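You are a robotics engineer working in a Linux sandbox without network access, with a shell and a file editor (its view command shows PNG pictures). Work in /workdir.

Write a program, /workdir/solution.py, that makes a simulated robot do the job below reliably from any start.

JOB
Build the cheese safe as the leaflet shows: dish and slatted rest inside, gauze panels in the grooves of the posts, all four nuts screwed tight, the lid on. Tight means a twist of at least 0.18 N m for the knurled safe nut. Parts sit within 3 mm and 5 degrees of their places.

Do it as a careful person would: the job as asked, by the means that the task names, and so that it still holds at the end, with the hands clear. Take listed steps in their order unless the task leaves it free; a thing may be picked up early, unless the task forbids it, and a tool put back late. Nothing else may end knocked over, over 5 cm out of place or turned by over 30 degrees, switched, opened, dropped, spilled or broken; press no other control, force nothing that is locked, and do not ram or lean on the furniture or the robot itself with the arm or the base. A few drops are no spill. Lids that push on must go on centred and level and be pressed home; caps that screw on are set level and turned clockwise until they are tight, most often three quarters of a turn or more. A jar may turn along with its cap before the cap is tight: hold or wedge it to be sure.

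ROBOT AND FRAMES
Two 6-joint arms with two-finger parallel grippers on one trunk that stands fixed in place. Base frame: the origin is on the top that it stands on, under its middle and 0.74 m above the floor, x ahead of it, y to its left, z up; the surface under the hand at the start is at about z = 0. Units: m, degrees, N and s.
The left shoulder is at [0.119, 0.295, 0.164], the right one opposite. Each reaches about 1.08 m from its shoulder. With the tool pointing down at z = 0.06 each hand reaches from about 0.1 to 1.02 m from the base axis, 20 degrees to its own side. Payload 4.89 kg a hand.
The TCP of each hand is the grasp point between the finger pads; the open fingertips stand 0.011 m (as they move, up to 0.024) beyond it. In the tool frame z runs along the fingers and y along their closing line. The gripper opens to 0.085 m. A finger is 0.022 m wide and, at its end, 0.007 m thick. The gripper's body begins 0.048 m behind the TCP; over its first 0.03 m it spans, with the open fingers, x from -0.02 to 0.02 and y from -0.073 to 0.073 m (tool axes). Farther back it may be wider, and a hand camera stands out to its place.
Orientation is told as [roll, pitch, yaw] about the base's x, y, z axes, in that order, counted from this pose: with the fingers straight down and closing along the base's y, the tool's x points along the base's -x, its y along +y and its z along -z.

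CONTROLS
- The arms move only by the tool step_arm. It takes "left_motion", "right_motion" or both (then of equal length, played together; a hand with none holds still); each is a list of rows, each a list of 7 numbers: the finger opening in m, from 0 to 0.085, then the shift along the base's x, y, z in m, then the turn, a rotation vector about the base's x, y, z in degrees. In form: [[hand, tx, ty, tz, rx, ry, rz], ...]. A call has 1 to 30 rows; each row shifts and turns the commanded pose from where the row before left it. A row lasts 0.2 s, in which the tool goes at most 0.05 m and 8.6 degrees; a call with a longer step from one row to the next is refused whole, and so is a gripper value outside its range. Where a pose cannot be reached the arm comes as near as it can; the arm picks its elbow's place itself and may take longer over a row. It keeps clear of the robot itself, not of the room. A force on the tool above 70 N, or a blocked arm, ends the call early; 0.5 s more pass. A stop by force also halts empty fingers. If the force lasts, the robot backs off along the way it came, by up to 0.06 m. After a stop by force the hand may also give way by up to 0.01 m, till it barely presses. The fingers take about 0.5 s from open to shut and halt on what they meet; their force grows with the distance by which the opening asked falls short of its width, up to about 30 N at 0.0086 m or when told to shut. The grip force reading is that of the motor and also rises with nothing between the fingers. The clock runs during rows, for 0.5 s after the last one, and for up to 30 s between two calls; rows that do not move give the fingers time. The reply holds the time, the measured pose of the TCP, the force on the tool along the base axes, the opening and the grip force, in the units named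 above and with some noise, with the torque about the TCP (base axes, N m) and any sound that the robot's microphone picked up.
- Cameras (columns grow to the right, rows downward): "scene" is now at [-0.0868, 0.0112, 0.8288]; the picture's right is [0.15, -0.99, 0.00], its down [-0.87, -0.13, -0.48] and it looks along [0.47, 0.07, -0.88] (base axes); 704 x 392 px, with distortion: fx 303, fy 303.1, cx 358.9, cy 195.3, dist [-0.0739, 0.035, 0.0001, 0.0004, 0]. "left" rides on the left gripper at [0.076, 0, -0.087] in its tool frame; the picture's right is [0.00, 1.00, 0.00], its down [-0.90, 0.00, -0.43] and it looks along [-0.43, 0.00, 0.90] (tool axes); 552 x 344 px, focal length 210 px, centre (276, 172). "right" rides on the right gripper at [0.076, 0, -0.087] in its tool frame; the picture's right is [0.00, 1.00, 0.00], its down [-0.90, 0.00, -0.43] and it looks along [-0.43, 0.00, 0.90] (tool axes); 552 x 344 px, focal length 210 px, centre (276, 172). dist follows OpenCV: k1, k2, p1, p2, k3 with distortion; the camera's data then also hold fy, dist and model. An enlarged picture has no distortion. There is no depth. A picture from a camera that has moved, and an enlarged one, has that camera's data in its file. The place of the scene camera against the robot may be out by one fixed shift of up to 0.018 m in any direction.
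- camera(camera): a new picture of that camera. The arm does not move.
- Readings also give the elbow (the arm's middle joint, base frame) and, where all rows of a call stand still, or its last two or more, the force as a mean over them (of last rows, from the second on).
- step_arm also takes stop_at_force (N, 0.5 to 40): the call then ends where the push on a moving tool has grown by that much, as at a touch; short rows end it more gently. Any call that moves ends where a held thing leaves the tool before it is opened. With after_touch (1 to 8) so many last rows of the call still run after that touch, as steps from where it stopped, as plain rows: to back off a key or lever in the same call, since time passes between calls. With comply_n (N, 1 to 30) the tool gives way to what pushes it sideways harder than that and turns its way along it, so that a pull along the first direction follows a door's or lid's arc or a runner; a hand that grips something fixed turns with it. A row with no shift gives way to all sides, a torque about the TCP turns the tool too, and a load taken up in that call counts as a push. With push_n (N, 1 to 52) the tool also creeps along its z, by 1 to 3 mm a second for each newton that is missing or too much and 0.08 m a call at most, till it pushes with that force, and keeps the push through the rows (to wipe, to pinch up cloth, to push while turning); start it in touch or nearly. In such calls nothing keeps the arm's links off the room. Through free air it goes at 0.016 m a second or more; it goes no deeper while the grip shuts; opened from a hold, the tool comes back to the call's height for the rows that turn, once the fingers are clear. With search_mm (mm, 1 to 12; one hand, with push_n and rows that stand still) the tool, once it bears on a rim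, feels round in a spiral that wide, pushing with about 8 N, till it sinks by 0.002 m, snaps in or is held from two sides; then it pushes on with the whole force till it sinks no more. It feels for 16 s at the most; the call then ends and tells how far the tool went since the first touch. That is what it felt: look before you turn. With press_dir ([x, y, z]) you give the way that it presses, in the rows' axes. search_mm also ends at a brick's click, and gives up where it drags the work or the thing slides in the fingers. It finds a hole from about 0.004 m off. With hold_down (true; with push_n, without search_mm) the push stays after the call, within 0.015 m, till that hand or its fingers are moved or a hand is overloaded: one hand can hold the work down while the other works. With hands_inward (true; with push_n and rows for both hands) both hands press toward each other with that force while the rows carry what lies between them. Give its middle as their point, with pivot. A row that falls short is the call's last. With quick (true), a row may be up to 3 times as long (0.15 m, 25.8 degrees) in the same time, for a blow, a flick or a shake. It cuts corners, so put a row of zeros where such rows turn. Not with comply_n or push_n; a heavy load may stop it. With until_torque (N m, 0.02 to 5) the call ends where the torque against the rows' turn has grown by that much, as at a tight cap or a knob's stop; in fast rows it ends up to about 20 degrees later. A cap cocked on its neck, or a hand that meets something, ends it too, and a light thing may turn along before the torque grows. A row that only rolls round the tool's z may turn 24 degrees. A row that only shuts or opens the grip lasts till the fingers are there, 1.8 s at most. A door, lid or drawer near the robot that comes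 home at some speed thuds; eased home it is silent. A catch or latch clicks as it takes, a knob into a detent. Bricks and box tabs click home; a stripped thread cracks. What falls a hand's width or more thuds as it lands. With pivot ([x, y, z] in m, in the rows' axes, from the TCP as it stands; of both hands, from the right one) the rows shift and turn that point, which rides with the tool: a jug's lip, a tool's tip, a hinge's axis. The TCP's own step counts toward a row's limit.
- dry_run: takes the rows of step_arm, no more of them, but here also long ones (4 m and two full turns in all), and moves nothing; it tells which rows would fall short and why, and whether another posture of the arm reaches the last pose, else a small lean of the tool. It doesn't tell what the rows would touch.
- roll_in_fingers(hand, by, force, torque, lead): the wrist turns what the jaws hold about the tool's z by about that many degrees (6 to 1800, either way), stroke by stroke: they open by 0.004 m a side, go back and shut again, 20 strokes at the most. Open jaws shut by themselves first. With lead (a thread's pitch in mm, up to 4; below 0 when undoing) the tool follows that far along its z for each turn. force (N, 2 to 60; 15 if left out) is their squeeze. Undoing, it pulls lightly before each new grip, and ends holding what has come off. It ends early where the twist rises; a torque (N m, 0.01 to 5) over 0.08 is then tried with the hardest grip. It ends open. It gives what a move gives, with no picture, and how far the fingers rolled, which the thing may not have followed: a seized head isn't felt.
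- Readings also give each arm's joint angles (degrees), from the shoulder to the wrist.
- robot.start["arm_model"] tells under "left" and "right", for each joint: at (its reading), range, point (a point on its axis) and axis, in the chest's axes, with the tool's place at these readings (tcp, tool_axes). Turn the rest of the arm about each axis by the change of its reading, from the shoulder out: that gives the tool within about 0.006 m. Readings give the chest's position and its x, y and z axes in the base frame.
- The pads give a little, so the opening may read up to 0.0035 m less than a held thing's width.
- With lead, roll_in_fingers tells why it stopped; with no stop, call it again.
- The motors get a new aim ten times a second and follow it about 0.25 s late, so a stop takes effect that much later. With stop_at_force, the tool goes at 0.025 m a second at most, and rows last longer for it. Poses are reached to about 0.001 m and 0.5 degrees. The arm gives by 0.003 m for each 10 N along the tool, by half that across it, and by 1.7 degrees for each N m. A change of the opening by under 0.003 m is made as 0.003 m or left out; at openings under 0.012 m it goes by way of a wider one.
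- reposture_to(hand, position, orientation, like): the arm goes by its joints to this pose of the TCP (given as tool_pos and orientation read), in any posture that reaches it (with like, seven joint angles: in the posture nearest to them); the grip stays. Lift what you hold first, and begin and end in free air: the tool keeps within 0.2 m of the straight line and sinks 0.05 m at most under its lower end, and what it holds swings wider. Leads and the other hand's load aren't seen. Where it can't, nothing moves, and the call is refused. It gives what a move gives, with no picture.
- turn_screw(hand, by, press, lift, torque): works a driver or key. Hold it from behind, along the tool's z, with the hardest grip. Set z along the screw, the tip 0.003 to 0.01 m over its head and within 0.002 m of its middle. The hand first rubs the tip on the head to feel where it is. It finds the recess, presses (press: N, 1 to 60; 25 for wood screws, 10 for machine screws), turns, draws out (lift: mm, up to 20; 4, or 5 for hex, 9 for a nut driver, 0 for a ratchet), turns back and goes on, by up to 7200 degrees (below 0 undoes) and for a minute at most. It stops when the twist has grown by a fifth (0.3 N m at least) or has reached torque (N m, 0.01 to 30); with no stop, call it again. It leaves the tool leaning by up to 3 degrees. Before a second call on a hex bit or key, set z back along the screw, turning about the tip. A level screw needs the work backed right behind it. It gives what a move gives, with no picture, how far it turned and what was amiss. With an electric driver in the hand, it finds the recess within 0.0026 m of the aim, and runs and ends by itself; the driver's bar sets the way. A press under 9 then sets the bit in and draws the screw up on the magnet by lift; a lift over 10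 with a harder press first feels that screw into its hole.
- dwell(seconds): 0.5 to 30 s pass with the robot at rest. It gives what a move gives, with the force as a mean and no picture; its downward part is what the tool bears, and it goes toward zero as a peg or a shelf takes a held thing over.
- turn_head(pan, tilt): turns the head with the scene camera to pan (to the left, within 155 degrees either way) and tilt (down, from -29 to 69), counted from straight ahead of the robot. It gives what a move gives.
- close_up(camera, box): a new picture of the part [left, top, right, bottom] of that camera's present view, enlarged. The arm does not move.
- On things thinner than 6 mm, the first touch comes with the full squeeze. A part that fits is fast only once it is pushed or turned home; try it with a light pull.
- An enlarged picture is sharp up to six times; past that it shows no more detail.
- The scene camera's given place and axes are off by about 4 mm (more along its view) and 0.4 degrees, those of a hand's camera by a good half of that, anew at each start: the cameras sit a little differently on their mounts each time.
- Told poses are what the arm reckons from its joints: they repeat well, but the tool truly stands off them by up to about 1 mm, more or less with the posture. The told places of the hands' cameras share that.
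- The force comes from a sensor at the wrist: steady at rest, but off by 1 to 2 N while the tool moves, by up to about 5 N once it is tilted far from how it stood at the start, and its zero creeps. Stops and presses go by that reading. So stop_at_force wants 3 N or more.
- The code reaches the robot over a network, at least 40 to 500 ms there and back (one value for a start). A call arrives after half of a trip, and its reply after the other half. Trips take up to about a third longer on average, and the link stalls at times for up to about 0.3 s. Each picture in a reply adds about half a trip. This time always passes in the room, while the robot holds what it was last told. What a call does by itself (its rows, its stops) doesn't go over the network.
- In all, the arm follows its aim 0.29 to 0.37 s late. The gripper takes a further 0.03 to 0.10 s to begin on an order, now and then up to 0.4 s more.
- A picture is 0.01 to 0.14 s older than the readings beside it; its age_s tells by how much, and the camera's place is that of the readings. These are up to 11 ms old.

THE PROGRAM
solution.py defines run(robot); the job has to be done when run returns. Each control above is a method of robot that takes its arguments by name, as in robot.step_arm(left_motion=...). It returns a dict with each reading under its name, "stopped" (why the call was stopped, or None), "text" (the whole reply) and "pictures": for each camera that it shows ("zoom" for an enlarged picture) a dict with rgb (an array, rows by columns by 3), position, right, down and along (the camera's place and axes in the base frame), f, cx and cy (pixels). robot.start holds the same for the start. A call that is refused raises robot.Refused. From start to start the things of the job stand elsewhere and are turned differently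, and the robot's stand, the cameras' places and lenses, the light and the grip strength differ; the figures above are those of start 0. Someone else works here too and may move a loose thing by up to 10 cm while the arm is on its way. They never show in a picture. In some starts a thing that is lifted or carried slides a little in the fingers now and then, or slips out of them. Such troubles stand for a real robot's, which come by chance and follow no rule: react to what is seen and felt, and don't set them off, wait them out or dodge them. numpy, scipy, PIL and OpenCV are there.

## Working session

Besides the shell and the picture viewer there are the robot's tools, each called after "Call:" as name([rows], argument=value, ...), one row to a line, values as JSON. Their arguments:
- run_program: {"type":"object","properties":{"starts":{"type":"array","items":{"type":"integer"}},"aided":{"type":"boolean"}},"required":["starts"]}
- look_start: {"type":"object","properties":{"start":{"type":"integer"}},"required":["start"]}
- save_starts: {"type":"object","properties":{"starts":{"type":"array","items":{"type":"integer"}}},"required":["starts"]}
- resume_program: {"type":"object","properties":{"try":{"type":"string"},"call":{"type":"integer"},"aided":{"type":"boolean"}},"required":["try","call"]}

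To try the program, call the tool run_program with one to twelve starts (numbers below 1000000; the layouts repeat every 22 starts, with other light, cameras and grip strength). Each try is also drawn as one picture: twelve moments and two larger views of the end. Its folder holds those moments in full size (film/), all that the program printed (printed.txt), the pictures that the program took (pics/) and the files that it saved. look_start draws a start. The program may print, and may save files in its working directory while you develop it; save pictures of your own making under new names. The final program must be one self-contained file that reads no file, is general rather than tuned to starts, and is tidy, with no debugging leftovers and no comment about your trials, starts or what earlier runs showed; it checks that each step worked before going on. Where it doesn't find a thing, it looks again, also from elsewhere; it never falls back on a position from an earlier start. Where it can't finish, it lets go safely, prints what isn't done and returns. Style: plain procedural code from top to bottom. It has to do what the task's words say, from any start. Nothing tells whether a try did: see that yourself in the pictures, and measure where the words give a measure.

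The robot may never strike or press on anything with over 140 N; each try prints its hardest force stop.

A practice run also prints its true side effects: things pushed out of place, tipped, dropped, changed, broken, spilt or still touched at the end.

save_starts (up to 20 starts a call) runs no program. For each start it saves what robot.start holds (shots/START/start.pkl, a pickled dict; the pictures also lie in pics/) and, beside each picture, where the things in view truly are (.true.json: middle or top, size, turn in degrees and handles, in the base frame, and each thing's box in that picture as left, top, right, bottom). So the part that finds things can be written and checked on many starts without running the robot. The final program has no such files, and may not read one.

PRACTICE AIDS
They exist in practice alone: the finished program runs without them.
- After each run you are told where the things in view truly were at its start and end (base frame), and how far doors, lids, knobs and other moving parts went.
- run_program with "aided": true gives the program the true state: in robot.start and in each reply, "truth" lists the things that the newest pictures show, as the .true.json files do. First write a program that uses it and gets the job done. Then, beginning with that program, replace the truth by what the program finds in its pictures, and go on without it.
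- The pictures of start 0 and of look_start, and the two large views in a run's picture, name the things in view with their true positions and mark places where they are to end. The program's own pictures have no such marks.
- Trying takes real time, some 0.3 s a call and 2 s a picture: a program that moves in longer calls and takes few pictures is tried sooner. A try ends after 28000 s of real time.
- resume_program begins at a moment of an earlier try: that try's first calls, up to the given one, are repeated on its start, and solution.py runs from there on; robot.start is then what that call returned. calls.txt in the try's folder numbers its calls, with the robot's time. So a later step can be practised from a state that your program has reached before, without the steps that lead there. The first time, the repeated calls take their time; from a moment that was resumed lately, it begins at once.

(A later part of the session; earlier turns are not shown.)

```bash
cd /workdir && cat src/c_arm.py
```

```text
# ---------------------------------------------------------------- the arms' shape and clearance

WRIST, OFFSET, UPPER, FORE, SHOULDER_Z = 0.2423, 0.134, 0.425, 0.392, 0.164
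ROLL_LIMIT, MARGIN = 171.0, 0.016


def tip_reach(width):
    """How far the fingertips stand beyond the TCP at this opening."""
    return 0.0244 - 0.0572 * (1 - np.sqrt(1 - (width / 0.1144 - 0.087) ** 2))


def posture(hand, T):
    """Where the arm's joints stand for this tool pose, or None when it is out of reach."""
    side, foot = SIDE[hand], now["foot"][hand]
    wrist = T[:3, 3] - WRIST * T[:3, 2]
    span = np.hypot(*(wrist - foot)[:2])
    if span < OFFSET + 0.012:
        return None
    pan = np.arctan2(wrist[1] - foot[1], wrist[0] - foot[0]) + side * np.arcsin(OFFSET / span)
    out, across = np.array([np.cos(pan), np.sin(pan), 0]), np.array([-np.sin(pan), np.cos(pan), 0])
    link = np.cross(T[:3, 2], across)
    if np.linalg.norm(link) < 0.3:
        return None
    link = unit(link)
    heel = wrist - 0.1 * link
    r, h = (heel - foot) @ out, heel[2] - SHOULDER_Z
    reach = np.hypot(r, h)
    if not 0.15 < reach < 0.80:
        return None
    lift = np.arctan2(h, r) + np.arccos((UPPER ** 2 + reach ** 2 - FORE ** 2) / (2 * UPPER * reach))
    if not -15 < np.degrees(lift) < 170:
        return None
    shoulder = foot + SHOULDER_Z * Z
    return {"pan": np.degrees(pan), "inward": -side * across, "shoulder": shoulder, "wrist": wrist, "heel": heel,
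            "elbow": shoulder + UPPER * (np.cos(lift) * out + np.sin(lift) * Z),
            "roll": np.degrees(np.arctan2(-link @ T[:3, 1], -link @ T[:3, 0]))}


def beads(a, b, radius, count):
    """Spheres in a row, each as x, y, z and radius."""
    return np.c_[np.linspace(a, b, count), np.full(count, radius)]


def hand_spheres(width):
    tip, w = tip_reach(width), width / 2
    spheres = [beads((0, 0, -0.24), (0, 0, -0.12), 0.041, 6), beads((0, -0.02, -0.085), (0, 0.02, -0.085), 0.026, 3),
               beads((0, -0.008, -0.066), (0, 0.008, -0.066), 0.02, 2), beads((-0.045, 0, -0.103), (0.08, 0, -0.1), 0.021, 6)]
    for s in (-1, 1):
        for x in (-0.0075, 0, 0.0075):
            spheres.append(beads((x, s * (w + 0.0035), tip - 0.0035), (x, s * (w + 0.0035), tip - 0.009), 0.0037, 2))
        for x in (-0.005, 0.005):
            spheres.append(beads((x, s * (w + 0.0063), tip - 0.012), (x, s * (w + 0.0063), tip - 0.04), 0.0068, 5))
            spheres.append(beads((x, s * (w + 0.018), tip - 0.052), (x, s * (0.054 + 0.1 * w), -0.058 - 0.5 * w), 0.013, 4))
    return np.vstack(spheres)


def moved(T, spheres):
    return np.c_[apply(T, spheres[:, :3]), spheres[:, 3]]


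def arm_spheres(p):
    """The shoulder with the upper arm, and the rest of the arm up to the wrist."""
    s, e, n = p["shoulder"], p["elbow"], p["inward"]
    upper = [beads(s, s + 0.155 * n, 0.062, 7), beads(s + 0.138 * n, e + 0.138 * n, 0.052, 12),
             beads(s - 0.12 * Z, s - 0.04 * Z, 0.072, 3)]
    lower = [beads(e + 0.15 * n, e, 0.062, 4), beads(e, p["heel"] - 0.127 * n, 0.043, 12),
             beads(p["heel"] - 0.15 * n, p["heel"], 0.044, 5), beads(p["heel"], p["wrist"], 0.046, 4)]
    return np.vstack(upper), np.vstack(lower)


def part_spheres(kind):
    """Spheres that fill a part's solids."""
    spheres = []
    for solid in SHAPES[kind]["solids"]:
        radius = min(solid[3:6].min(), 0.012)
        half = solid[3:6] - radius
        axes = [np.linspace(-h, h, int(np.ceil(2 * h / 0.016)) + 1) for h in half]
        grid = np.stack(np.meshgrid(*axes), -1).reshape(-1, 3)
        if solid[6]:
            grid = grid[np.hypot(grid[:, 0], grid[:, 1]) < half[0] + 1e-6]
        spheres.append(np.c_[grid + solid[:3], np.full(len(grid), radius)])
    return np.vstack(spheres)


def sphere_gap(a, b):
    return (np.linalg.norm(a[:, None, :3] - b[None, :, :3], axis=2) - a[:, 3:] - b[:, 3]).min()


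def placed(solids, T):
    """Solids at a pose: their axes, middles, half sizes, and which of them are round."""
    return np.tile(T[:3, :3], (len(solids), 1, 1)), apply(T, solids[:, :3]), solids[:, 3:6], solids[:, 6] > 0


def solids_of(names):
    each = [placed(SHAPES[things[name]["kind"]]["solids"], things[name]["pose"]) for name in names]
    return [np.concatenate(column) for column in zip(placed(np.zeros((0, 7)), np.eye(4)), *each)]


def solid_gap(spheres, solids):
    axes, middle, half, is_round = solids
    if not len(middle):
        return 1.0
    local = np.abs((spheres[None, :, :3] - middle[:, None]) @ axes)
    local[is_round, :, 0] = np.hypot(local[is_round, :, 0], local[is_round, :, 1])
    local[is_round, :, 1] = -1
    out = local - half[:, None]
    return (np.linalg.norm(np.maximum(out, 0), axis=2) + np.minimum(out.max(2), 0) - spheres[:, 3]).min()


def clearance(hand, poses, width=None, ignore=(), load=True):
    """The least gap between the arm, with what it holds, and everything else, over these poses."""
    held = now["held"][hand]
    solids = solids_of([n for n in things if n not in ignore and n not in [h and h["name"] for h in now["held"].values()]])
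    mine = hand_spheres(now["width"][hand] if width is None else width)
    cargo = moved(held["pose"], part_spheres(things[held["name"]]["kind"])) if held and load else np.zeros((0, 4))
    other = OTHER[hand]
    others = moved(tool(other), hand_spheres(OPEN))
    if posture(other, tool(other)):
        others = np.vstack([others, *arm_spheres(posture(other, tool(other)))])
    least = 1.0
    for T in poses:
        p = posture(hand, T)
        if p is None or abs(p["roll"]) > ROLL_LIMIT:
            return -1.0
        upper, lower = arm_spheres(p)
        end = moved(T, np.vstack([mine, cargo]))
        everything = np.vstack([upper[:-3], lower, end])
        least = min(least, solid_gap(everything, solids), sphere_gap(end, upper) - 0.005,
                    sphere_gap(everything, others) - 0.02)
        if least < -0.02:
            break
    return least


# ---------------------------------------------------------------- moving

def take_in(reply):
    if "left_tool_pos" in reply:
        now["reply"] = reply
        for hand, held in now["held"].items():
            if held:
                things[held["name"]]["pose"] = tool(hand) @ held["pose"]
    return reply


def tool(hand):
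    reply = now["reply"]
    R = Rotation.from_euler("xyz", reply[hand + "_orientation"], degrees=True).as_matrix()
    return pose(reply[hand + "_tool_pos"], R @ DOWN)


def opening(hand):
    return now["reply"][hand + "_grip_width"]


def force(hand):
    return np.array(now["reply"][hand + "_force"])


def is_holding(hand):
    held = now["held"][hand]
    return held is not None and abs(opening(hand) + 0.0008 - held["width"]) < 0.0035


def rows_for(hand, poses):
    """The rows that take the tool through these poses, from where it stands."""
    return [[now["grip"][hand], *(B[:3, 3] - A[:3, 3]).tolist(), *turn_vector(B[:3, :3] @ A[:3, :3].T).tolist()]
            for A, B in zip([tool(hand)] + poses, poses)]


def send(hand, poses, still=2, **options):
    """Plays the poses as rows. Returns False when the call was stopped."""
    rows = rows_for(hand, poses) + [[now["grip"][hand], 0, 0, 0, 0, 0, 0]] * still
    for first in range(0, len(rows), 30):
        stopped = take_in(now["robot"].step_arm(**{hand + "_motion": rows[first:first + 30]}, **options))["stopped"]
        if now["held"][hand] and not is_holding(hand):
            name, now["held"][hand] = now["held"][hand]["name"], None
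            log("SLIP", name, state(hand), stopped and stopped[:60], now["reply"].get("sound"))
            raise Trouble("the %s slipped out of the fingers" % name)
        if stopped:
            log("STOP", stopped[:90] if "as was asked" in stopped else "HARD " + stopped, state(hand), now["reply"].get("sound") or "")
            return False
    return True


def paced(curve, step, angle, ease=True):
    """Poses along a curve on 0 to 1, at most this far apart, with a soft start and end."""
    marks = np.linspace(0, 1, 13)
    probes = [curve(t) for t in marks]
    cost = [max(d / step, a / angle, 1e-9) for d, a in (apart(A, B) for A, B in zip(probes, probes[1:]))]
    total = np.r_[0, np.cumsum(cost)]
    count = int(np.ceil(total[-1]))
    weights = [0.5] + [1.0] * (count - 1) + [0.5] if ease and total[-1] > 0.5 else [1.0] * count
    return [curve(t) for t in np.interp(np.cumsum(weights) / sum(weights) * total[-1], total, marks)]


def line(A, B, step=0.04, angle=7.5, ease=True):
    spin = turn_vector(B[:3, :3] @ A[:3, :3].T)
    return paced(lambda t: pose(A[:3, 3] + t * (B[:3, 3] - A[:3, 3]), turn(t * spin) @ A[:3, :3]), step, angle, ease)


def arc(hand, A, B):
    """The way from A to B round the arm's foot, turning the hand the way that its last joint allows."""
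    foot, ends = now["foot"][hand], []
    for T in (A, B):
        p = posture(hand, T)
        if p is None:
            return None
        upright = swing(T[:3, 2], -Z) @ T[:3, :3] @ DOWN
        guess = p["pan"] + p["roll"]
        yaw = guess + wrap(yaw_of(upright) - guess)
        x, y, _ = p["wrist"] - foot
        ends.append(np.r_[np.hypot(x, y), np.arctan2(y, x), T[2, 3], yaw, turn_vector(turn(-yaw * Z) @ T[:3, :3] @ DOWN)])

    def curve(t):
        v = ends[0] + t * (ends[1] - ends[0])
        R = turn(v[3] * Z) @ turn(v[4:]) @ DOWN
        place = foot + v[0] * np.array([np.cos(v[1]), np.sin(v[1]), 0]) + WRIST * R[:, 2]
        return pose((place[0], place[1], v[2]), R)
    return paced(curve, 0.045, 8.2)


def shortfall(hand, way, ends, enough):
    """By how much a way misses its margin; near a cramped end the margin is no wider than the room there."""
    worst, least = 0.0, min([0.009] + [room - 0.002 for _, room in ends])
    halves = [pose((P[:3, 3] + Q[:3, 3]) / 2, turn(turn_vector(Q[:3, :3] @ P[:3, :3].T) / 2) @ P[:3, :3]) for P, Q in zip(way, way[1:])]
    for T in way[::-1] + halves:
        margin = min([MARGIN] + [room - 0.002 + 0.25 * np.hypot(*(T - end)[:2, 3]) for end, room in ends])
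        room = clearance(hand, [T])
        worst = max(worst, margin - room if room > least else 1.0)
        if worst > enough:
            break
    return worst


def route(hand, goal, start=None):
    """The lowest clear way to the goal: up, across and down. None when there is none."""
    start = tool(hand) if start is None else start
    ends = [(T, clearance(hand, [T])) for T in (start, goal)]
    if ends[1][1] < 0:
        return None
    low = min(start[2, 3], goal[2, 3])
    heights = [(start[2, 3], goal[2, 3])] + [(max(z, start[2, 3]), max(z, goal[2, 3])) for z in np.arange(low + 0.04, 0.5, 0.04)]
    best = (MARGIN, None)
    for za, zb in heights:
        A, B = raised(start, za - start[2, 3]), raised(goal, zb - goal[2, 3])
        across = arc(hand, A, B)
        if across is not None:
            way = (line(start, A) if za > start[2, 3] else []) + across + (line(B, goal) if zb > goal[2, 3] else [])
            best = min(best, (shortfall(hand, [start] + way, ends, best[0]), way), key=lambda b: b[0])
            if best[0] <= 0:
                break
    return best[1]


def is_taken(hand, way):
    """Whether the robot itself would take this way to its end."""
    way = way[::-1][::len(way) // 28 + 1][::-1]
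    return "fall short" not in now["robot"].dry_run(**{hand + "_motion": rows_for(hand, way)})["text"]


def travel(hand, goal, way=None):
    way = way or route(hand, goal)
    if way is None:
        raise Trouble("the %s arm has no clear way" % hand)
    arrived = send(hand, way)
    distance, angle = apart(tool(hand), goal)
    if not arrived or distance > 0.006 or angle > 2.5:
        raise Trouble("the %s arm did not arrive" % hand)


def creep(hand, goal, step=0.001, limit=4.0):
    """Moves in a straight line. Returns False where the tool touched something on the way."""
    return send(hand, line(tool(hand), goal, step, 1.0, ease=False), stop_at_force=limit)


def lift_clear(hand):
    """Raises the hand, and what it holds, straight up until it is free of everything."""
    heights = np.arange(0.035, 0.2, 0.02)
    rise = next((h for h in heights if clearance(hand, [raised(tool(hand), h)]) > 0.002), heights[0])
    creep(hand, raised(tool(hand), rise), 0.005, 15.0)


def park(hand):
    """Takes an arm out of the other's way, as far to its own side as its shoulder may swing."""
    middle = (things["rack"]["pose"][1, 3] + things["tray"]["pose"][1, 3]) / 2
    for aside in (0.4, 0.35, 0.3, 0.25, 0.2, 0.15):
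        goal = pose((0.5, middle + SIDE[hand] * aside, 0.37), DOWN)
        way = clearance(hand, [goal]) > 0.015 and route(hand, goal)
        if way:
            return travel(hand, goal, way)


def work_with(hand):
    if now["working"] != hand:
        park(OTHER[hand])
        now["working"] = hand


def set_grip(hand, width):
    now["grip"][hand] = float(np.clip(width, 0, OPEN))
    send(hand, [], still=1)
    now["width"][hand] = opening(hand)


def begin(robot):
    things.clear()
    SHAPES["safe"] = SHAPES["base"]
    now.clear()
    now.update(robot=robot, reply=robot.start, held=dict.fromkeys(HANDS), grip=dict.fromkeys(HANDS, OPEN),
               width=dict.fromkeys(HANDS, OPEN), mount={hand: np.eye(4) for hand in HANDS}, built={}, working=None)
    chest = np.array(robot.start["chest position"]) * (1, 1, 0)
    now["foot"] = {hand: chest + robot.start["arm_model"][hand]["point"][0] for hand in HANDS}
    note("mast", "mast", pose(chest - 0.02 * X))
    note("table", "table", np.eye(4))
```

```bash
cd /workdir && cat src/d_see.py
```

```text
# ---------------------------------------------------------------- pictures

CAMERA = pose((0.0755, 0, -0.0872), np.c_[(0, 1, 0), (-0.9026, 0, -0.4305), (-0.4305, 0, 0.9026)])
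FOCAL, COLUMNS, ROWS = 210.3, 552, 344

# Colours as log brightness, log red over green and log green over blue, counted from the table's: middle and spread.
COLOURS = {
    "wood": ((-0.60, 0.24, 0.26), (0.60, 0.08, 0.14)),
    "green": ((-0.50, -0.22, 0.13), (0.65, 0.08, 0.13)),
    "white": ((-0.15, -0.02, -0.06), (0.40, 0.07, 0.09)),
    "brass": ((-1.05, 0.24, 0.68), (0.80, 0.15, 0.19)),
    "blue": ((-1.00, -0.65, -0.60), (0.80, 0.35, 0.28)),
}


def as_picture(hand, shot):
    return {"hand": hand, "told": pose(shot["position"], np.c_[shot["right"], shot["down"], shot["along"]]),
            "f": shot["f"], "centre": np.array([shot["cx"], shot["cy"]]) - 0.5, "tool": tool(hand),
            "width": opening(hand), "log": np.log(shot["rgb"].astype(np.float32) + 8), "blurred": {}}


def picture(hand, points=None, most=5.0):
    """A new picture from a hand's camera, enlarged as far as it still shows these points."""
    if points is not None:
        local = apply(inverse(tool(hand) @ CAMERA @ now["mount"][hand]), points)
        size = np.array([COLUMNS, ROWS])
        uv = np.clip(FOCAL * local[:, :2] / np.maximum(local[:, 2:], 0.02) + size / 2, 0, size)
        half = size / 2 * max(((uv.max(0) - uv.min(0)) / size).max(), 1 / most)
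        if half[0] < 0.45 * COLUMNS:
            middle = np.clip((uv.max(0) + uv.min(0)) / 2, half, size - half)
            frame = [int(round(v)) for v in (*(middle - half), *(middle + half))]
            return as_picture(hand, now["robot"].close_up(camera=hand, box=frame)["pictures"]["zoom"])
    return as_picture(hand, now["robot"].camera(camera=hand)["pictures"][hand])


def bounds(kind, T, margin):
    """The corners of a box round a part."""
    solids = SHAPES[kind]["solids"]
    low, high = (solids[:, :3] - solids[:, 3:6]).min(0) - margin, (solids[:, :3] + solids[:, 3:6]).max(0) + margin
    return apply(T, np.stack(np.meshgrid(*np.c_[low, high]), -1).reshape(-1, 3))


def middle_of(kind, T):
    return bounds(kind, T, 0).mean(0)


def size_of(kind):
    """The radius of a sphere round a part."""
    return np.linalg.norm(SHAPES[kind]["points"] - middle_of(kind, np.eye(4)), axis=1).max()


def viewpoint(target, distance, yaw, lean, above=0.25):
    """The tool pose from which the camera has the target at this distance, clear of the fingers."""
    R = pointing(yaw, lean)
    return pose(target - R @ apply(CAMERA, distance * unit([0, -above, 1])), R)


def camera_of(pic):
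    return pic["told"] @ now["mount"][pic["hand"]]


def project(pic, points):
    local = apply(inverse(camera_of(pic)), points)
    return pic["f"] * local[..., :2] / np.maximum(local[..., 2:], 1e-3) + pic["centre"]


def on_plane(pic, uv, z):
    """The points at height z that these pixels show."""
    C = camera_of(pic)
    uv = (np.asarray(uv, float) - pic["centre"]) / pic["f"]
    rays = np.concatenate([uv, np.ones_like(uv[..., :1])], -1) @ C[:3, :3].T
    return C[:3, 3] + rays * ((z - C[2, 3]) / np.minimum(rays[..., 2:], -1e-3))


def in_frame(uv, margin=2):
    return (uv[..., 0] > margin) & (uv[..., 0] < COLUMNS - 1 - margin) & (uv[..., 1] > margin) & (uv[..., 1] < ROWS - 1 - margin)


def sample(image, uv):
    return cv2.remap(image, uv.astype(np.float32), None, cv2.INTER_LINEAR, borderMode=cv2.BORDER_REPLICATE)


def blurred(pic, sigma):
    if sigma not in pic["blurred"]:
        pic["blurred"][sigma] = cv2.GaussianBlur(pic["log"], (0, 0), sigma)
    return pic["blurred"][sigma]


def finger_solids(pic):
    """Boxes round the fingers and the gripper's body, as they stood for this picture."""
    w, tip = pic["width"] / 2, tip_reach(pic["width"])
    rows = [box(0, 0, 0.022, 0.042, -0.11, -0.047)]
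    for s in (-1, 1):
        rows += [box(0, s * (w + 0.0035), 0.012, 0.0043, tip - 0.04, tip + 0.001),
                 box(0, s * (w + 0.0065), 0.0095, 0.0075, tip - 0.04, tip - 0.004),
                 box(0, s * (w + 0.015), 0.017, 0.018, tip - 0.062, tip - 0.036),
                 box(0, s * (w / 2 + 0.036), 0.021, w / 2 + 0.03, -0.1, tip - 0.052)]
    return placed(np.array(rows), pic["tool"])


def first_hit(eye, points, solids):
    """For each point, the share of the way to it at which a ray from the eye first meets a solid; 1 where it meets none."""
    axes, middle, half, is_round = solids
    half = (half - 0.0006)[:, None]
    origin = (eye - middle)[:, None] @ axes
    ray = (points - eye)[None] @ axes + 1e-12
    near, far = np.minimum((-half - origin) / ray, (half - origin) / ray), np.maximum((-half - origin) / ray, (half - origin) / ray)
    a, b = (ray[..., :2] ** 2).sum(2), (ray[..., :2] * origin[..., :2]).sum(2)
    root = b * b - a * ((origin[..., :2] ** 2).sum(2) - half[..., 0] ** 2)
    near[is_round, :, 0] = np.where(root > 0, (-b - np.sqrt(np.abs(root))) / a, 9)[is_round]
    far[is_round, :, 0] = ((-b + np.sqrt(np.abs(root))) / a)[is_round]
    near, far = near.max(2), far.min(2)
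    return np.where((near < far) & (far > 0), near, 1.0).min(0, initial=1.0)


def hidden(eye, points, solids):
    """Which of these points the solids hide from the eye."""
    return first_hit(eye, points, solids) < 1


def obstacles(ignore):
    """The solids that may hide something."""
    return solids_of([name for name in things if name not in ignore and len(SHAPES[things[name]["kind"]]["points"])])


def in_sight(kind, T, pic, others, points):
    """Which points of a part are in the picture and not hidden by the part itself, the fingers or the others."""
    seen = in_frame(project(pic, points), 4)
    for solids in (placed(SHAPES[kind]["solids"], T), finger_solids(pic), others):
        seen[seen] = ~hidden(camera_of(pic)[:3, 3], points[seen], solids)
    return seen


# ---------------------------------------------------------------- fitting a part's edges

def edges_in_view(kind, T, pic, others, keep=None):
    """The edge points of a part that this picture can show, and for each the direction across its edge."""
    model, eye = SHAPES[kind], camera_of(pic)[:3, 3]
    points, tangents = [model["points"]], [model["tangents"]]
    for x, y, radius, z0, z1 in model["barrels"]:
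        to_eye = (apply(inverse(T), eye) - (x, y, 0)) * (1, 1, 0)
        lean = radius / max(np.linalg.norm(to_eye), radius * 1.01)
        heights = np.linspace(z0, z1, int(np.clip((z1 - z0) / 0.002, 3, 12)))
        for s in (-1, 1):
            rim = (x, y, 0) + radius * (lean * unit(to_eye) + s * np.sqrt(1 - lean ** 2) * np.cross(Z, unit(to_eye)))
            points.append(rim + heights[:, None] * Z)
            tangents.append(np.tile(Z, (len(heights), 1)))
    points, tangents = np.vstack(points), np.vstack(tangents)
    if keep is not None:
        points, tangents = points[keep(points)], tangents[keep(points)]
    points, tangents = apply(T, points), tangents @ T[:3, :3].T
    across = np.cross(unit(points - eye), tangents)
    seen = in_sight(kind, T, pic, others, points) & (np.linalg.norm(across, axis=1) > 0.12)
    return points[seen], unit(across[seen])


def edge_profiles(pic, points, across, reach):
    """How strong an edge the picture shows at each offset from each point; also the offsets and a pixel's size."""
    eye = camera_of(pic)
    pixel = np.median((points - eye[:3, 3]) @ eye[:3, 2]) / pic["f"]
    sigma = 0.8 if reach < 14 * pixel else 1.6
    step = max(0.6 * sigma * pixel, reach / 45)
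    count = int(np.ceil(max(reach, 3 * pixel) / step)) + 2
    offsets = np.arange(-count, count + 1) * step
    along = np.cross(across, unit(points - eye[:3, 3]))
    line_points = points[:, None] + offsets[None, :, None] * across[:, None]
    colour = sum(sample(blurred(pic, sigma), project(pic, line_points + k * pixel * along[:, None])) for k in (-1.5, 0, 1.5)) / 3
    slope = np.gradient(colour, axis=1) * (sigma + 0.8) * pixel / step
    brightness = slope.mean(2, keepdims=True)
    strength = np.sqrt(brightness[..., 0] ** 2 + 2 * ((slope - brightness) ** 2).sum(2))
    return strength * in_frame(project(pic, line_points)), offsets, pixel


def edge_peaks(strength, offsets, count=4):
    """The clearest few edges on each profile: their offsets, and weights from 0 to 1."""
    before, here, after = strength[:, :-2], strength[:, 1:-1], strength[:, 2:]
    floor = np.percentile(strength, 30, axis=1)[:, None]
    height = np.where((here > before) & (here >= after), np.maximum(here - floor, 0), 0)
    where = offsets[1:-1] + 0.5 * (offsets[1] - offsets[0]) * (before - after) / np.minimum(before + after - 2 * here, -1e-9)
    best = np.argsort(-height, axis=1)[:, :count]
    height, where = np.take_along_axis(height, best, 1), np.take_along_axis(where, best, 1)
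    return np.where(height > 0, where, 1.0), height ** 2 / (height ** 2 + 0.04 ** 2) * np.sqrt(height / (height[:, :1] + 1e-9))


def nudged(T, step, pivot):
    """The pose after a small shift and turn (radians) about the pivot."""
    R = Rotation.from_rotvec(step[3:6]).as_matrix()
    return pose(pivot + step[:3] + R @ (T[:3, 3] - pivot), R @ T[:3, :3])


def fit(kind, T, pics, slack, about=None, axes=None, ignore=(), keep=None, calibrate=False):
    """Fits a part's edges to the pictures. Returns its pose and the share of its edges that were found.

    slack says how far the first guess may be off: three shifts and three turns, along the given axes and about the
    given point. With calibrate, the camera's seat on its hand is fitted too.
    """
    others = obstacles(ignore)
    pivot = middle_of(kind, T) if about is None else np.array(about)
    spread = np.kron(np.eye(2), np.eye(3) if axes is None else axes) * np.r_[slack[:3], np.radians(slack[3:])]
    spread = np.block([[spread, np.zeros((6, 6))],
                       [np.zeros((6, 6)), np.diag([0.003] * 3 + [0.006] * 3) * (1 if calibrate else 1e-4)]])
    hand, total, share = pics[0]["hand"], np.zeros(12), 0.0
    chance = np.random.default_rng(0)
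    for stage, reach in enumerate((None, 0.005, 0.0025, 0.0015, 0.0015)):
        views = []
        for pic in pics:
            points, across = edges_in_view(kind, T, pic, others, keep)
            if len(points) >= 8:
                C = camera_of(pic)
                effect = np.c_[across, np.cross(points - pivot, across), -across @ C[:3, :3],
                               -np.cross(points - C[:3, 3], across) @ C[:3, :3]] @ spread
                views.append((pic, points, across, effect))
        if not views:
            return T, 0.0
        effect = np.vstack([view[3] for view in views])
        if stage == 0:
            reach = min(2.2 * np.percentile(np.linalg.norm(effect, axis=1), 90), 0.02)
            step = best_guess(views, reach, chance) if reach > 0.003 else np.zeros(12)
        else:
            profiles = [edge_profiles(pic, points, across, reach) for pic, points, across, _ in views]
            peaks = [edge_peaks(strength, offsets) for strength, offsets, _ in profiles]
            where, weight = np.vstack([p[0] for p in peaks]), np.vstack([p[1] for p in peaks])
            pixel = np.concatenate([np.full(len(p[0]), p[2]) for p in profiles])
            tolerance = np.hypot(reach / 5, 0.6 * pixel)[:, None]
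            step = np.zeros(12)
            for _ in range(6):
                match = weight * np.exp(-0.5 * ((where - (effect @ step)[:, None]) / tolerance) ** 2)
                belief = match / (match.sum(1, keepdims=True) + 0.15) / (3 * tolerance) ** 2
                step = np.linalg.solve(effect.T @ (belief.sum(1)[:, None] * effect) + np.eye(12),
                                       effect.T @ (belief * where).sum(1) - total)
            share = found_share(match.max(1), effect[:, :6])
        total += step
        T = nudged(T, spread[:6, :6] @ step[:6], pivot)
        pivot = pivot + spread[:3, :6] @ step[:6]
        if calibrate:
            now["mount"][hand] = now["mount"][hand] @ nudged(np.eye(4), spread[6:, 6:] @ step[6:], np.zeros(3))
    return T, share


def found_share(found, effect):
    """The share of the edges that were found, marked down where those that fix one direction are missing."""
    floor = 4e-6 * np.eye(6)
    weakest = np.linalg.eigvals(np.linalg.solve(effect.T @ effect + floor, effect.T @ (found[:, None] * effect) + found.mean() * floor))
    now["weak"] = "%.2f %.2f %d" % (found.mean(), weakest.real.min(), len(found))  # dev
    return np.sqrt(found.mean() * max(weakest.real.min(), 0))


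def best_guess(views, reach, chance):
    """Of many small changes of a pose, the one that lays most edge points on edges of the pictures."""
    tables = []
    for pic, points, across, effect in views:
        pick = slice(None, None, 1 + len(points) * len(views) // 260)
        strength, offsets, _ = edge_profiles(pic, points[pick], across[pick], reach)
        strength = np.maximum(strength - np.percentile(strength, 40, axis=1)[:, None], 0)
        tables.append((strength ** 2 / (strength ** 2 + 0.05 ** 2), offsets, effect[pick]))
    guesses = np.zeros((1, 12))
    for scatter, blur in ((1.0, 0.0012), (0.35, 0.0007), (0.12, 0.0004), (0.05, 0.0003)):
        guesses = np.vstack([guesses, guesses[chance.integers(len(guesses), size=2500)] + scatter * chance.normal(size=(2500, 12))])
        score, count = 0.0, 0
        for table, offsets, effect in tables:
            step = offsets[1] - offsets[0]
            table = cv2.GaussianBlur(table.astype(np.float32), (0, 1), blur / step)
            index = np.clip(np.round((guesses @ effect.T - offsets[0]) / step).astype(int), 0, len(offsets) - 1)
            score, count = score + table[np.arange(len(table)), index].sum(1), count + len(table)
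        guesses = guesses[np.argsort(-(score / count - 0.003 * (guesses ** 2).sum(1)))[:25]]
    return guesses[0]


# ---------------------------------------------------------------- finding a part on the table

def tints(pic):
    """The picture's colours, counted from the table's."""
    if "tints" not in pic:
        log = blurred(pic, 0.8)
        tint = np.dstack([log.mean(2), log[..., 0] - log[..., 1], log[..., 1] - log[..., 2]])
        if pic["f"] < 1.05 * FOCAL:
            places = on_plane(pic, np.dstack(np.meshgrid(np.arange(0, COLUMNS, 4), np.arange(0, ROWS, 4))), 0)
            near = tint[::4, ::4][(np.abs(places[..., 0] - 0.33) < 0.33) & (np.abs(places[..., 1] - 0.05) < 0.65)]
            warm = near[(near[:, 1] > 0.02) & (near[:, 2] > 0.04) & (near[:, 2] < 0.45)]
            if len(warm) > 800:
                now["table", pic["hand"]] = np.median(warm[warm[:, 0] > np.percentile(warm[:, 0], 55)], axis=0)
        pic["tints"] = tint - np.float32(now.get(("table", pic["hand"]), (5.0, 0.17, 0.22)))
    return pic["tints"]


def likeness(pic, colour):
    middle, spread = COLOURS[colour]
    return np.exp(-0.5 * (((tints(pic) - middle) / spread) ** 2).sum(2)).astype(np.float32)


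def depths(pic, solids):
    """For each pixel, how far ahead of the camera it meets these solids, up to a metre."""
    coarse = np.dstack(np.meshgrid(np.arange(2, COLUMNS, 4), np.arange(2, ROWS, 4)))
    ends = apply(camera_of(pic), np.dstack([(coarse - pic["centre"]) / pic["f"], np.ones(coarse.shape[:2])]))
    return cv2.resize(np.float32([first_hit(camera_of(pic)[:3, 3], row, solids) for row in ends]), (COLUMNS, ROWS))


def ground_grid(pic, area, z, cell):
    """Points of a level grid over the area, where they lie in the picture, and which of them it shows."""
    xs, ys = np.arange(area[0], area[1], cell), np.arange(area[2], area[3], cell)
    points = np.dstack([*np.meshgrid(xs, ys, indexing="ij"), np.full((len(xs), len(ys)), z)])
    uv = project(pic, points)
    return points, uv, in_frame(uv) & (sample(depths(pic, finger_solids(pic)), uv) > 0.9)


def search(kind, pic, area, resting, yaws, count=3):
    """The likeliest poses of a part that rests in the area (x from, x to, y from, y to), from one picture."""
    model = SHAPES[kind]
    points, tangents = apply(resting, model["points"]), model["tangents"] @ resting[:3, :3].T
    face = apply(resting, model["faces"])
    top = face[:, 2].max()
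    face = face[face[:, 2] > top - 0.001][:40]
    level = np.flatnonzero((np.abs(tangents[:, 2]) < 0.3) & (np.abs(points[:, 2] - top) < 0.002))
    pick = level[np.linspace(0, len(level) - 1, min(len(level), 90)).astype(int)]
    points, tangents = points[pick], tangents[pick]
    radius = np.hypot(points[:, 0], points[:, 1]).max()
    cell = np.clip(radius / 45, 0.001, 0.003)
    pad = int(radius / cell) + 3
    grid, uv, shown = ground_grid(pic, np.array(area) + np.array([-1, 1, -1, 1]) * pad * cell, top, cell)
    flat = cv2.GaussianBlur(sample(blurred(pic, 0.8), uv), (0, 0), 0.7)
    gx, gy = np.gradient(flat, axis=(0, 1))
    slopes = [np.linalg.norm(gx * np.cos(a) + gy * np.sin(a), axis=2) for a in np.radians(np.arange(12) * 15)]
    edges = []
    for k in range(12):
        strength = np.maximum(slopes[k] - slopes[k - 6], 0) * shown
        edges.append(cv2.GaussianBlur(np.float32(strength / (strength + 0.05)), (0, 0), 0.9))
    paint = np.float32(sample(likeness(pic, model["colour"]), uv) * shown)
    size = np.array(shown.shape) - 2 * pad

    def gathered(maps, offsets):
        return sum(m[pad + i:pad + i + size[0], pad + j:pad + j + size[1]] for m, (i, j) in zip(maps, offsets)) / len(offsets)

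    best, best_yaw = np.zeros(size, np.float32), np.zeros(size)
    for yaw in yaws:
        R = turn(yaw * Z)
        sector = np.round((np.degrees(np.arctan2(tangents[:, 1], tangents[:, 0])) + yaw + 90) / 15).astype(int) % 12
        score = gathered([edges[k] for k in sector], np.round((points @ R.T)[:, :2] / cell).astype(int))
        score = score * (0.1 + gathered([paint] * len(face), np.round((face @ R.T)[:, :2] / cell).astype(int)))
        best_yaw[score > best] = yaw
        best = np.maximum(best, score)
    found = []
    for _ in range(count):
        i, j = np.unravel_index(best.argmax(), best.shape)
        found.append(pose(grid[pad + i, pad + j] * (1, 1, 0), yaw=best_yaw[i, j]) @ resting)
        cv2.circle(best, (int(j), int(i)), int(0.015 / cell), 0, -1)
    return found


def colour_share(kind, T, pic, ignore=()):
    """How much of the part's faces has its colour in the picture."""
    points = apply(T, SHAPES[kind]["faces"])
    points = points[in_sight(kind, T, pic, obstacles(ignore), points)]
    if len(points) < 5:
        return 0.0
    return np.mean(sample(likeness(pic, SHAPES[kind]["colour"]), project(pic, points)[None]) > 0.08)



# ---------------------------------------------------------------- finding a part that may lie any way up

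LOOKS = Rotation.random(300, random_state=0).as_matrix()[:, 0]
LANDINGS = np.array([turn(vector) for vector in (0 * X, 180 * X, 90 * X, -90 * X, 90 * Y, -90 * Y)])


def probes(kind):
    """A few of a part's edge points with their tangents and of its face points, and from which directions each shows."""
    model = SHAPES[kind]
    pick = np.linspace(0, len(model["points"]) - 1, 70).astype(int)
    points, body = np.vstack([model["points"][pick], model["faces"][:50]]), placed(model["solids"], np.eye(4))
    shows = np.array([~hidden(look, points, body) for look in LOOKS])
    return np.float32(points - middle_of(kind, np.eye(4))), np.float32(model["tangents"][pick]), shows


def clues(pic, colour, depth, blur):
    """For each pixel: the direction of the edges near it as a doubled angle, the part's colour, and the known depth."""
    gy, gx = np.gradient(blurred(pic, max(0.8, blur / 3)), axis=(0, 1))
    xx, yy, xy = (cv2.GaussianBlur((a * b).sum(2), (0, 0), blur) for a, b in ((gx, gx), (gy, gy), (gx, gy)))
    strength = xx + yy + 0.004 / blur ** 2
    paint = cv2.GaussianBlur(np.float32(likeness(pic, colour) > 0.08), (0, 0), blur)
    return np.float32(np.dstack([(yy - xx) / strength, -2 * xy / strength, 2 * paint - 1, depth]))


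def agreement(marks, turns, middles, pic, maps):
    """How well a picture bears out each of many poses of a part."""
    points, tangents, shows = marks
    C, edges = camera_of(pic), len(tangents)
    R, t = np.float32(C[:3, :3].T @ turns), np.float32(apply(inverse(C), middles))
    local = R @ points.T + t[:, :, None]
    rays = local[:, :2] / np.maximum(local[:, 2:], 0.02)
    found = sample(maps, pic["f"] * rays.transpose(0, 2, 1) + pic["centre"])
    seen = shows[(-(t[:, None] @ R)[:, 0] @ LOOKS.T).argmax(1)] & (local[:, 2] < found[..., 3] - 0.002)
    seen &= in_frame(pic["f"] * rays.transpose(0, 2, 1) + pic["centre"])
    along = R @ tangents.T
    u, v = (along[:, :2] - rays[..., :edges] * along[:, 2:]).transpose(1, 0, 2)
    match = (found[:, :edges, 0] * (u * u - v * v) + found[:, :edges, 1] * 2 * u * v) / (u * u + v * v + 0.05)
    return (((match - 0.15) * seen[:, :edges]).sum(1) / (seen[:, :edges].sum(1) + 0.3 * edges)
            + 0.4 * (found[:, edges:, 2] * seen[:, edges:]).sum(1) / (seen[:, edges:].sum(1) + 15))


def hunt(kind, pics, place, radius, ignore):
    """The likeliest pose of a part that lies near a place, any way up, on the table or on the known things."""
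    marks, chance = probes(kind), np.random.default_rng(0)
    solids = solids_of([name for name in things if name not in ignore and things[name]["kind"] != "cloth"])
    known = [np.minimum(depths(pic, solids), np.where(depths(pic, finger_solids(pic)) < 0.9, 0, 1)) for pic in pics]
    across = np.arange(-radius - 0.12, radius + 0.12, 0.005)
    ground = np.dstack([*np.meshgrid(place[0] + across, place[1] + across), np.zeros((len(across), len(across)))])
    floor = np.float32([100 * (1 - first_hit(place * (1, 1, 0) + 100 * Z, row, solids)) for row in ground])
    size, number = size_of(kind), 30000
    lean = chance.normal(size=(number, 3)) * (1, 1, 0) * chance.choice((2, 8, 30), (number, 1))
    turns = turn(chance.uniform(0, 360, (number, 1)) * Z) @ turn(lean) @ LANDINGS[chance.integers(6, size=number)]
    middles = place + chance.uniform(-radius, radius, (number, 3))
    for stage, blur in enumerate((0.006, 0.006, 0.004, 0.004, 0.0025, 0.0025, 0.0015, 0.0015, 0.001)):
        blur = min(blur, size / 5)
        if stage:
            parent = np.r_[np.arange(len(turns)), chance.integers(len(turns), size=5000)]
            scatter = blur * chance.uniform(0.2, 1.5, (len(parent), 1)) * (np.arange(len(parent)) >= len(turns))[:, None]
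            turns = turn(np.degrees(1.3 * scatter / size) * chance.normal(size=(len(parent), 3))) @ turns[parent]
            middles = middles[parent] + scatter * chance.normal(size=(len(parent), 3))
        spots = (turns @ marks[0].T).transpose(0, 2, 1)
        resting = (sample(floor, (spots[..., :2] + middles[:, None, :2] - place[:2] - across[0]) / 0.005) - spots[..., 2])
        middles[:, 2] = np.clip(middles[:, 2], np.percentile(resting, 90, axis=1) - 0.004, resting.max(1) + 0.01)
        score = 0
        for pic, depth in zip(pics, known):
            maps = clues(pic, SHAPES[kind]["colour"], depth, max(blur * pic["f"] / np.linalg.norm(camera_of(pic)[:3, 3] - place), 1.0))
            score = score + agreement(marks, turns, middles, pic, maps)
        best = distinct(score, turns, middles, 1.5 * blur + 0.002, size, 240 // (stage + 1))
        turns, middles = turns[best], middles[best]
        now["hunt"] = score[best] / len(pics)  # dev
    return pose(middles[0], turns[0]) @ pose(-middle_of(kind, np.eye(4)))


def distinct(score, turns, middles, gap, size, count):
    """The numbers of the best poses, leaving out those that are close to a better one."""
    order, best = np.argsort(-score)[:3000], []
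    features = np.c_[middles, size * turns[:, :, 2]]
    while len(order) and len(best) < count:
        best.append(order[0])
        order = order[np.linalg.norm(features[order] - features[order[0]], axis=1) > gap]
    return best
```

```bash
cd /workdir && cat src/e_find.py
```

```text
# ---------------------------------------------------------------- looking

TABLE = (0.0, 0.75, -0.6, 0.72)
GOOD = 0.36

# For each kind: the height that it usually stands at, how far it may then lean, and the turns that look different.
STANDS = {
    "safe": (0.0, 0.15, range(0, 180, 3)), "dish": (0.004, 10.0, [0]), "rest": (0.004, 4.0, range(0, 180, 4)),
    "post": (TRAY_TOP, 1.0, range(0, 360, 10)), "long": (TRAY_TOP, 1.0, range(0, 180, 3)),
    "short": (TRAY_TOP, 1.0, range(0, 180, 3)), "frame": (0.018, 0.5, range(0, 180, 3)),
    "lid": (TRAY_TOP, 1.0, range(0, 180, 3)), "nut": (0.004, 6.0, [0]), "rack": (0.0, 0.15, range(0, 360, 3)),
}


def angle_between(a, b):
    return np.degrees(np.arccos(np.clip(unit(a) @ unit(b), -1, 1)))


def view_is_free(hand, T, target, ignore):
    eye = (T @ CAMERA)[:3, 3]
    arms = [p for p in (posture(hand, T), posture(OTHER[hand], tool(OTHER[hand]))) if p]
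    spheres = np.vstack([np.vstack(arm_spheres(p)) for p in arms] + [moved(tool(OTHER[hand]), hand_spheres(OPEN))])
    others = solids_of([name for name in things if name not in ignore])
    return sphere_gap(beads(target, eye, 0.01, 12)[:-3], spheres) > 0 and not hidden(eye, target[None], others)[0]


def look_at(hand, target, distance, earlier=(), ignore=()):
    """Brings a hand's camera to where it sees the target, from another side than in the earlier pictures."""
    roll, options = posture(hand, tool(hand))["roll"], []
    for farther, lean, yaw in itertools.product((0, 0.05), (10, -12, 34, 52), range(-180, 180, 20)):
        T = viewpoint(target, distance + farther, yaw, lean)
        p, ray = posture(hand, T), (T @ CAMERA)[:3, 3] - target
        if p and all(angle_between(ray, camera_of(pic)[:3, 3] - target) > 21 for pic in earlier):
            cost = abs(p["roll"] - roll) / 120 + abs(p["roll"]) / 300 + abs(lean - 10) / 40 + 30 * farther
            options.append((cost + 5 * (not view_is_free(hand, T, target, ignore)), T))
    for _, T in sorted(options, key=lambda option: option[0]):
        way = clearance(hand, [T]) > 0.015 and route(hand, T)
        if way and is_taken(hand, way):
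            return send(hand, way)
    return False


def fits(kind, T, pics, slack, ignore=(), **options):
    """The part's pose in the pictures and how sure that is, which is less where the colour is not the part's."""
    T, share = fit(kind, T, pics, slack, ignore=ignore, **options)
    colour = max(colour_share(kind, T, pic, ignore) for pic in pics)
    log("   fit", kind, show(T), "share %.2f" % share, now.get("weak"), "colour %.2f" % colour, "zoom %.1f" % (pics[-1]["f"] / FOCAL))
    return T, share * min(0.6 + 0.7 * colour, 1.0)


def slack_of(kind, shift, lean):
    """How far the pose of a part that stands about upright may be off."""
    spin = 0.001 if kind in ROUND else min(np.degrees(shift / np.abs(SHAPES[kind]["points"][:, 0]).max()), 6)
    return shift, shift, min(shift, 0.0006 + 0.0006 * lean), lean, 0.1 if kind in PANELS else lean, spin


def measure(hand, name, shift):
    """Fits a thing in a close picture near its known pose. Returns the picture, or None when the thing is not there."""
    kind, T = things[name]["kind"], things[name]["pose"]
    pic = picture(hand, bounds(kind, T, 0.004 + 2 * shift))
    slack = slack_of(kind, shift, 0.7 if kind in ROUND else STANDS[kind][1]) if tilt_of(T) < 5 else (0.0012,) * 3 + (0.7,) * 3
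    T, share = fits(kind, T, [pic], slack, [name], axes=T[:3, :3])
    if share < GOOD:
        return None
    things[name]["pose"] = T
    return pic


def spot(hand, kind, pic, area):
    """Searches an area of a picture for an upright thing and checks the best matches in close pictures."""
    height, lean, yaws = STANDS[kind]
    slack = slack_of(kind, 0.003, lean)
    matches = [fits(kind, T, [pic], slack) for T in search(kind, pic, area, pose(height * Z), yaws)]
    for T, share in sorted(matches, key=lambda match: -match[1]):
        if share > 0.7 * GOOD:
            T, share = fits(kind, T, [picture(hand, bounds(kind, T, 0.012))], slack)
            if share > GOOD + 0.05:
                return note(kind, kind, T)


def area_round(place, radius):
    return (max(place[0] - radius, TABLE[0]), min(place[0] + radius, TABLE[1]),
            max(place[1] - radius, TABLE[2]), min(place[1] + radius, TABLE[3]))


def inspect(hand, name, kind, place, radius, distance):
    """Pictures a place from two sides. Returns the likeliest pose of a part there, and how sure that is."""
    corners, pics = place + (radius + 0.8 * size_of(kind)) * np.array(list(itertools.product((-1, 1), (-1, 1), (-0.3, 0.3)))), []
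    for _ in range(2):
        if look_at(hand, place, distance, pics, [name]):
            pics.append(picture(hand, corners))
    if not pics:
        return None, 0.0
    T = hunt(kind, pics, place, radius, [name])
    for lean in (5, 2):
        T, share = fits(kind, T, pics, (0.002,) * 3 + (lean,) * 3, [name])
    if kind in OVERTURNS and T[2, 2] < 0:
        T = T @ OVERTURNS[kind]
    if kind in ROUND:
        T[:3, :3] = turn(np.degrees(np.arctan2(T[1, 2], T[0, 2])) * Z) @ turn(tilt_of(T) * Y)
    if tilt_of(T) < 6:
        level, level_share = fits(kind, pose(T[:3, 3], yaw=yaw_of(T)), pics, (0.002,) * 3 + (0.01, 0.01, 1), [name])
        T, share = (level, level_share) if level_share > share - 0.05 else (T, share)
    log("inspected", name, len(pics), show(T), "%.2f" % share, "hunt %.2f" % now["hunt"][0])
    return T, share


def confirm(hand, name):
    """Looks closely at a thing that is thought to lie at its noted place, and forgets it when it is not there."""
    kind = things[name]["kind"]
    T, share = inspect(hand, name, kind, middle_of(kind, things[name]["pose"]), 0.02, 0.135 + 1.3 * size_of(kind))
    if share < GOOD + 0.06:
        del things[name]
        return False
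    for other in [n for n in things if things[n]["kind"] == kind and apart(things[n]["pose"], T)[0] < 0.02]:
        del things[other]
    note(name, kind, T)
    return True


def locate(name, kind, near):
    """Looks for a thing round a place, and then over the table in ever wider circles."""
    things.pop(name, None)
    near = np.array([near[0], near[1], 0.03])
    cells = [np.array([x, y, 0.03]) for x in (0.12, 0.32, 0.52) for y in np.arange(-0.48, 0.7, 0.2)]
    cells = [cell for cell in sorted(cells, key=lambda cell: np.linalg.norm(cell - near)) if np.linalg.norm(cell - near) < 0.5]
    for place in [near] + cells:
        if now["working"] is None or SIDE[now["working"]] * place[1] < -0.12 and not any(now["held"].values()):
            work_with("left" if place[1] > 0 else "right")
        T, share = inspect(now["working"], name, kind, place, 0.13, 0.33)
        if share > 0.7 * GOOD:
            note(name, kind, T)
            if confirm(now["working"], name):
                return
    raise Trouble("the %s was not found" % name)


def lookout(hand, target):
    """A high tool pose from which the camera sees the target, with the arm's first joint as it stands."""
    wrist = now["foot"][hand] + turn(posture(hand, tool(hand))["pan"] * Z) @ (0.38, -SIDE[hand] * OFFSET, 0.63)
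    R = DOWN
    for _ in range(4):
        eye = wrist + R @ (CAMERA[:3, 3] + WRIST * Z)
        R = swing(DOWN @ CAMERA[:3, :3] @ unit([0, -0.25, 1]), unit(target - eye)) @ DOWN
    return pose(wrist + WRIST * R[:, 2], R)


def survey(hand, wanted, area):
    """Looks over an area from above, without swinging the shoulder across things that are not yet known."""
    middle = np.array([area[0] + area[1], area[2] + area[3], 0.06]) / 2
    for offset in ((0, 0, 0), (-0.12, 0, 0), (0.12, 0, 0), (0, 0.15, 0), (0, -0.15, 0)):
        send(hand, arc(hand, tool(hand), lookout(hand, middle + offset)) or [])
        pic = picture(hand)
        for name in wanted:
            if name not in things:
                spot(hand, name, pic, area)
        if all(name in things for name in wanted):
            return pic
    raise Trouble("the %s was not found" % " and the ".join(name for name in wanted if name not in things))


def note_cloth(pic):
    """Notes a heap of blue cloth as a hill of cylinders, so that the arms keep off it."""
    cell = 0.004
    grid, uv, shown = ground_grid(pic, TABLE[:2] + (TABLE[2] - 0.15, 0.0), 0.02, cell)
    mask = np.uint8((sample(likeness(pic, "blue"), uv) > 0.15) & shown)
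    count, labels, sizes, _ = cv2.connectedComponentsWithStats(cv2.morphologyEx(mask, cv2.MORPH_CLOSE, np.ones((5, 5))))
    heaps = [k for k in range(1, count) if sizes[k, 4] * cell ** 2 > 0.008]
    if not heaps:
        return
    rim = max(cv2.findContours(np.uint8(labels == max(heaps, key=lambda k: sizes[k, 4])), cv2.RETR_EXTERNAL, cv2.CHAIN_APPROX_NONE)[0], key=len)
    depth = cv2.distanceTransform(cv2.drawContours(0 * mask, [rim], 0, 1, -1), cv2.DIST_L2, 5) * cell
    solids = []
    for inset, height in ((0.004, 0.03), (0.025, 0.065), (0.045, 0.10), (0.06, 0.13)):
        left = depth - inset
        for _ in range(6 if inset < 0.01 else 2):
            i, j = np.unravel_index(left.argmax(), left.shape)
            if left[i, j] > 0.004:
                solids.append(cylinder(*grid[i, j, :2], left[i, j], 0, height))
                left = cv2.circle(left, (int(j), int(i)), int(left[i, j] / cell), 0, -1)
    SHAPES["cloth"] = shape(solids)
    note("cloth", "cloth", np.eye(4))


def brass_spots(pic, area):
    """The middles of the nut-sized brass patches that a picture shows in the area."""
    cell = 0.0015
    grid, uv, shown = ground_grid(pic, area, 0.013, cell)
    brass = np.float32((sample(likeness(pic, "brass") - likeness(pic, "wood"), uv) > 0.1) & shown)
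    disc = cv2.getStructuringElement(cv2.MORPH_ELLIPSE, (17, 17))
    filled, spots = cv2.filter2D(brass, -1, disc / disc.sum()), []
    while filled.max() > 0.35 and len(spots) < 8:
        i, j = np.unravel_index(filled.argmax(), filled.shape)
        near = np.linalg.norm(grid - grid[i, j], axis=2) < 0.018
        spots.append(grid[near & (brass > 0)].mean(0))
        filled[np.linalg.norm(grid - spots[-1], axis=2) < 0.023] = 0
    return spots


def calibrate(hand):
    """Finds how the camera sits on its hand, from views of the base with the hand rolled, and from a touch on it."""
    above, pics = things["safe"]["pose"][:3, 3] + 0.25 * Z, []
    pan = posture(hand, pose(above, DOWN))["pan"]
    for roll in (-120, 120, 0):
        T = pose(above, pointing(pan + roll))
        way = route(hand, T)
        if way:
            travel(hand, T, way)
            pics.append(measure(hand, "safe", 0.003))
    if len(pics) < 2 or None in pics:
        raise Trouble("the %s camera has no good view of the base" % hand)
    base, _ = fits("safe", things["safe"]["pose"], pics, (0.003, 0.003, 0.002, 0.1, 0.1, 1.0), ["safe"], calibrate=True)
    things["safe"]["pose"] = base
    touches = [base @ pose((0.042 * side, 0, BASE_TOP + tip_reach(0)), pointing(yaw)) for side in (1, -1) for yaw in (90, -90)]
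    touch = max(touches, key=lambda T: min(clearance(hand, [raised(T, h) for h in (0.01, 0.08, 0.15)], 0.0), 0.012) - apart(T, tool(hand))[1] / 1e5)
    set_grip(hand, 0.0)
    travel(hand, raised(touch, 0.012))
    if creep(hand, raised(touch, -0.008)):
        raise Trouble("the %s hand did not feel the base" % hand)
    error = tool(hand)[2, 3] - touch[2, 3]
    send(hand, line(tool(hand), raised(touch, 0.15), 0.03), still=0)
    if abs(error) > 0.007:
        raise Trouble("the %s hand felt the base at a wrong height" % hand)
    things["safe"]["pose"] = raised(base, error)
    now["mount"][hand] = inverse(CAMERA) @ pose(-error * Z) @ CAMERA @ now["mount"][hand]
    log("mount", hand, show(now["mount"][hand]), len(pics), "touch error %.1f" % (error * 1e3), show(things["safe"]["pose"]))
```

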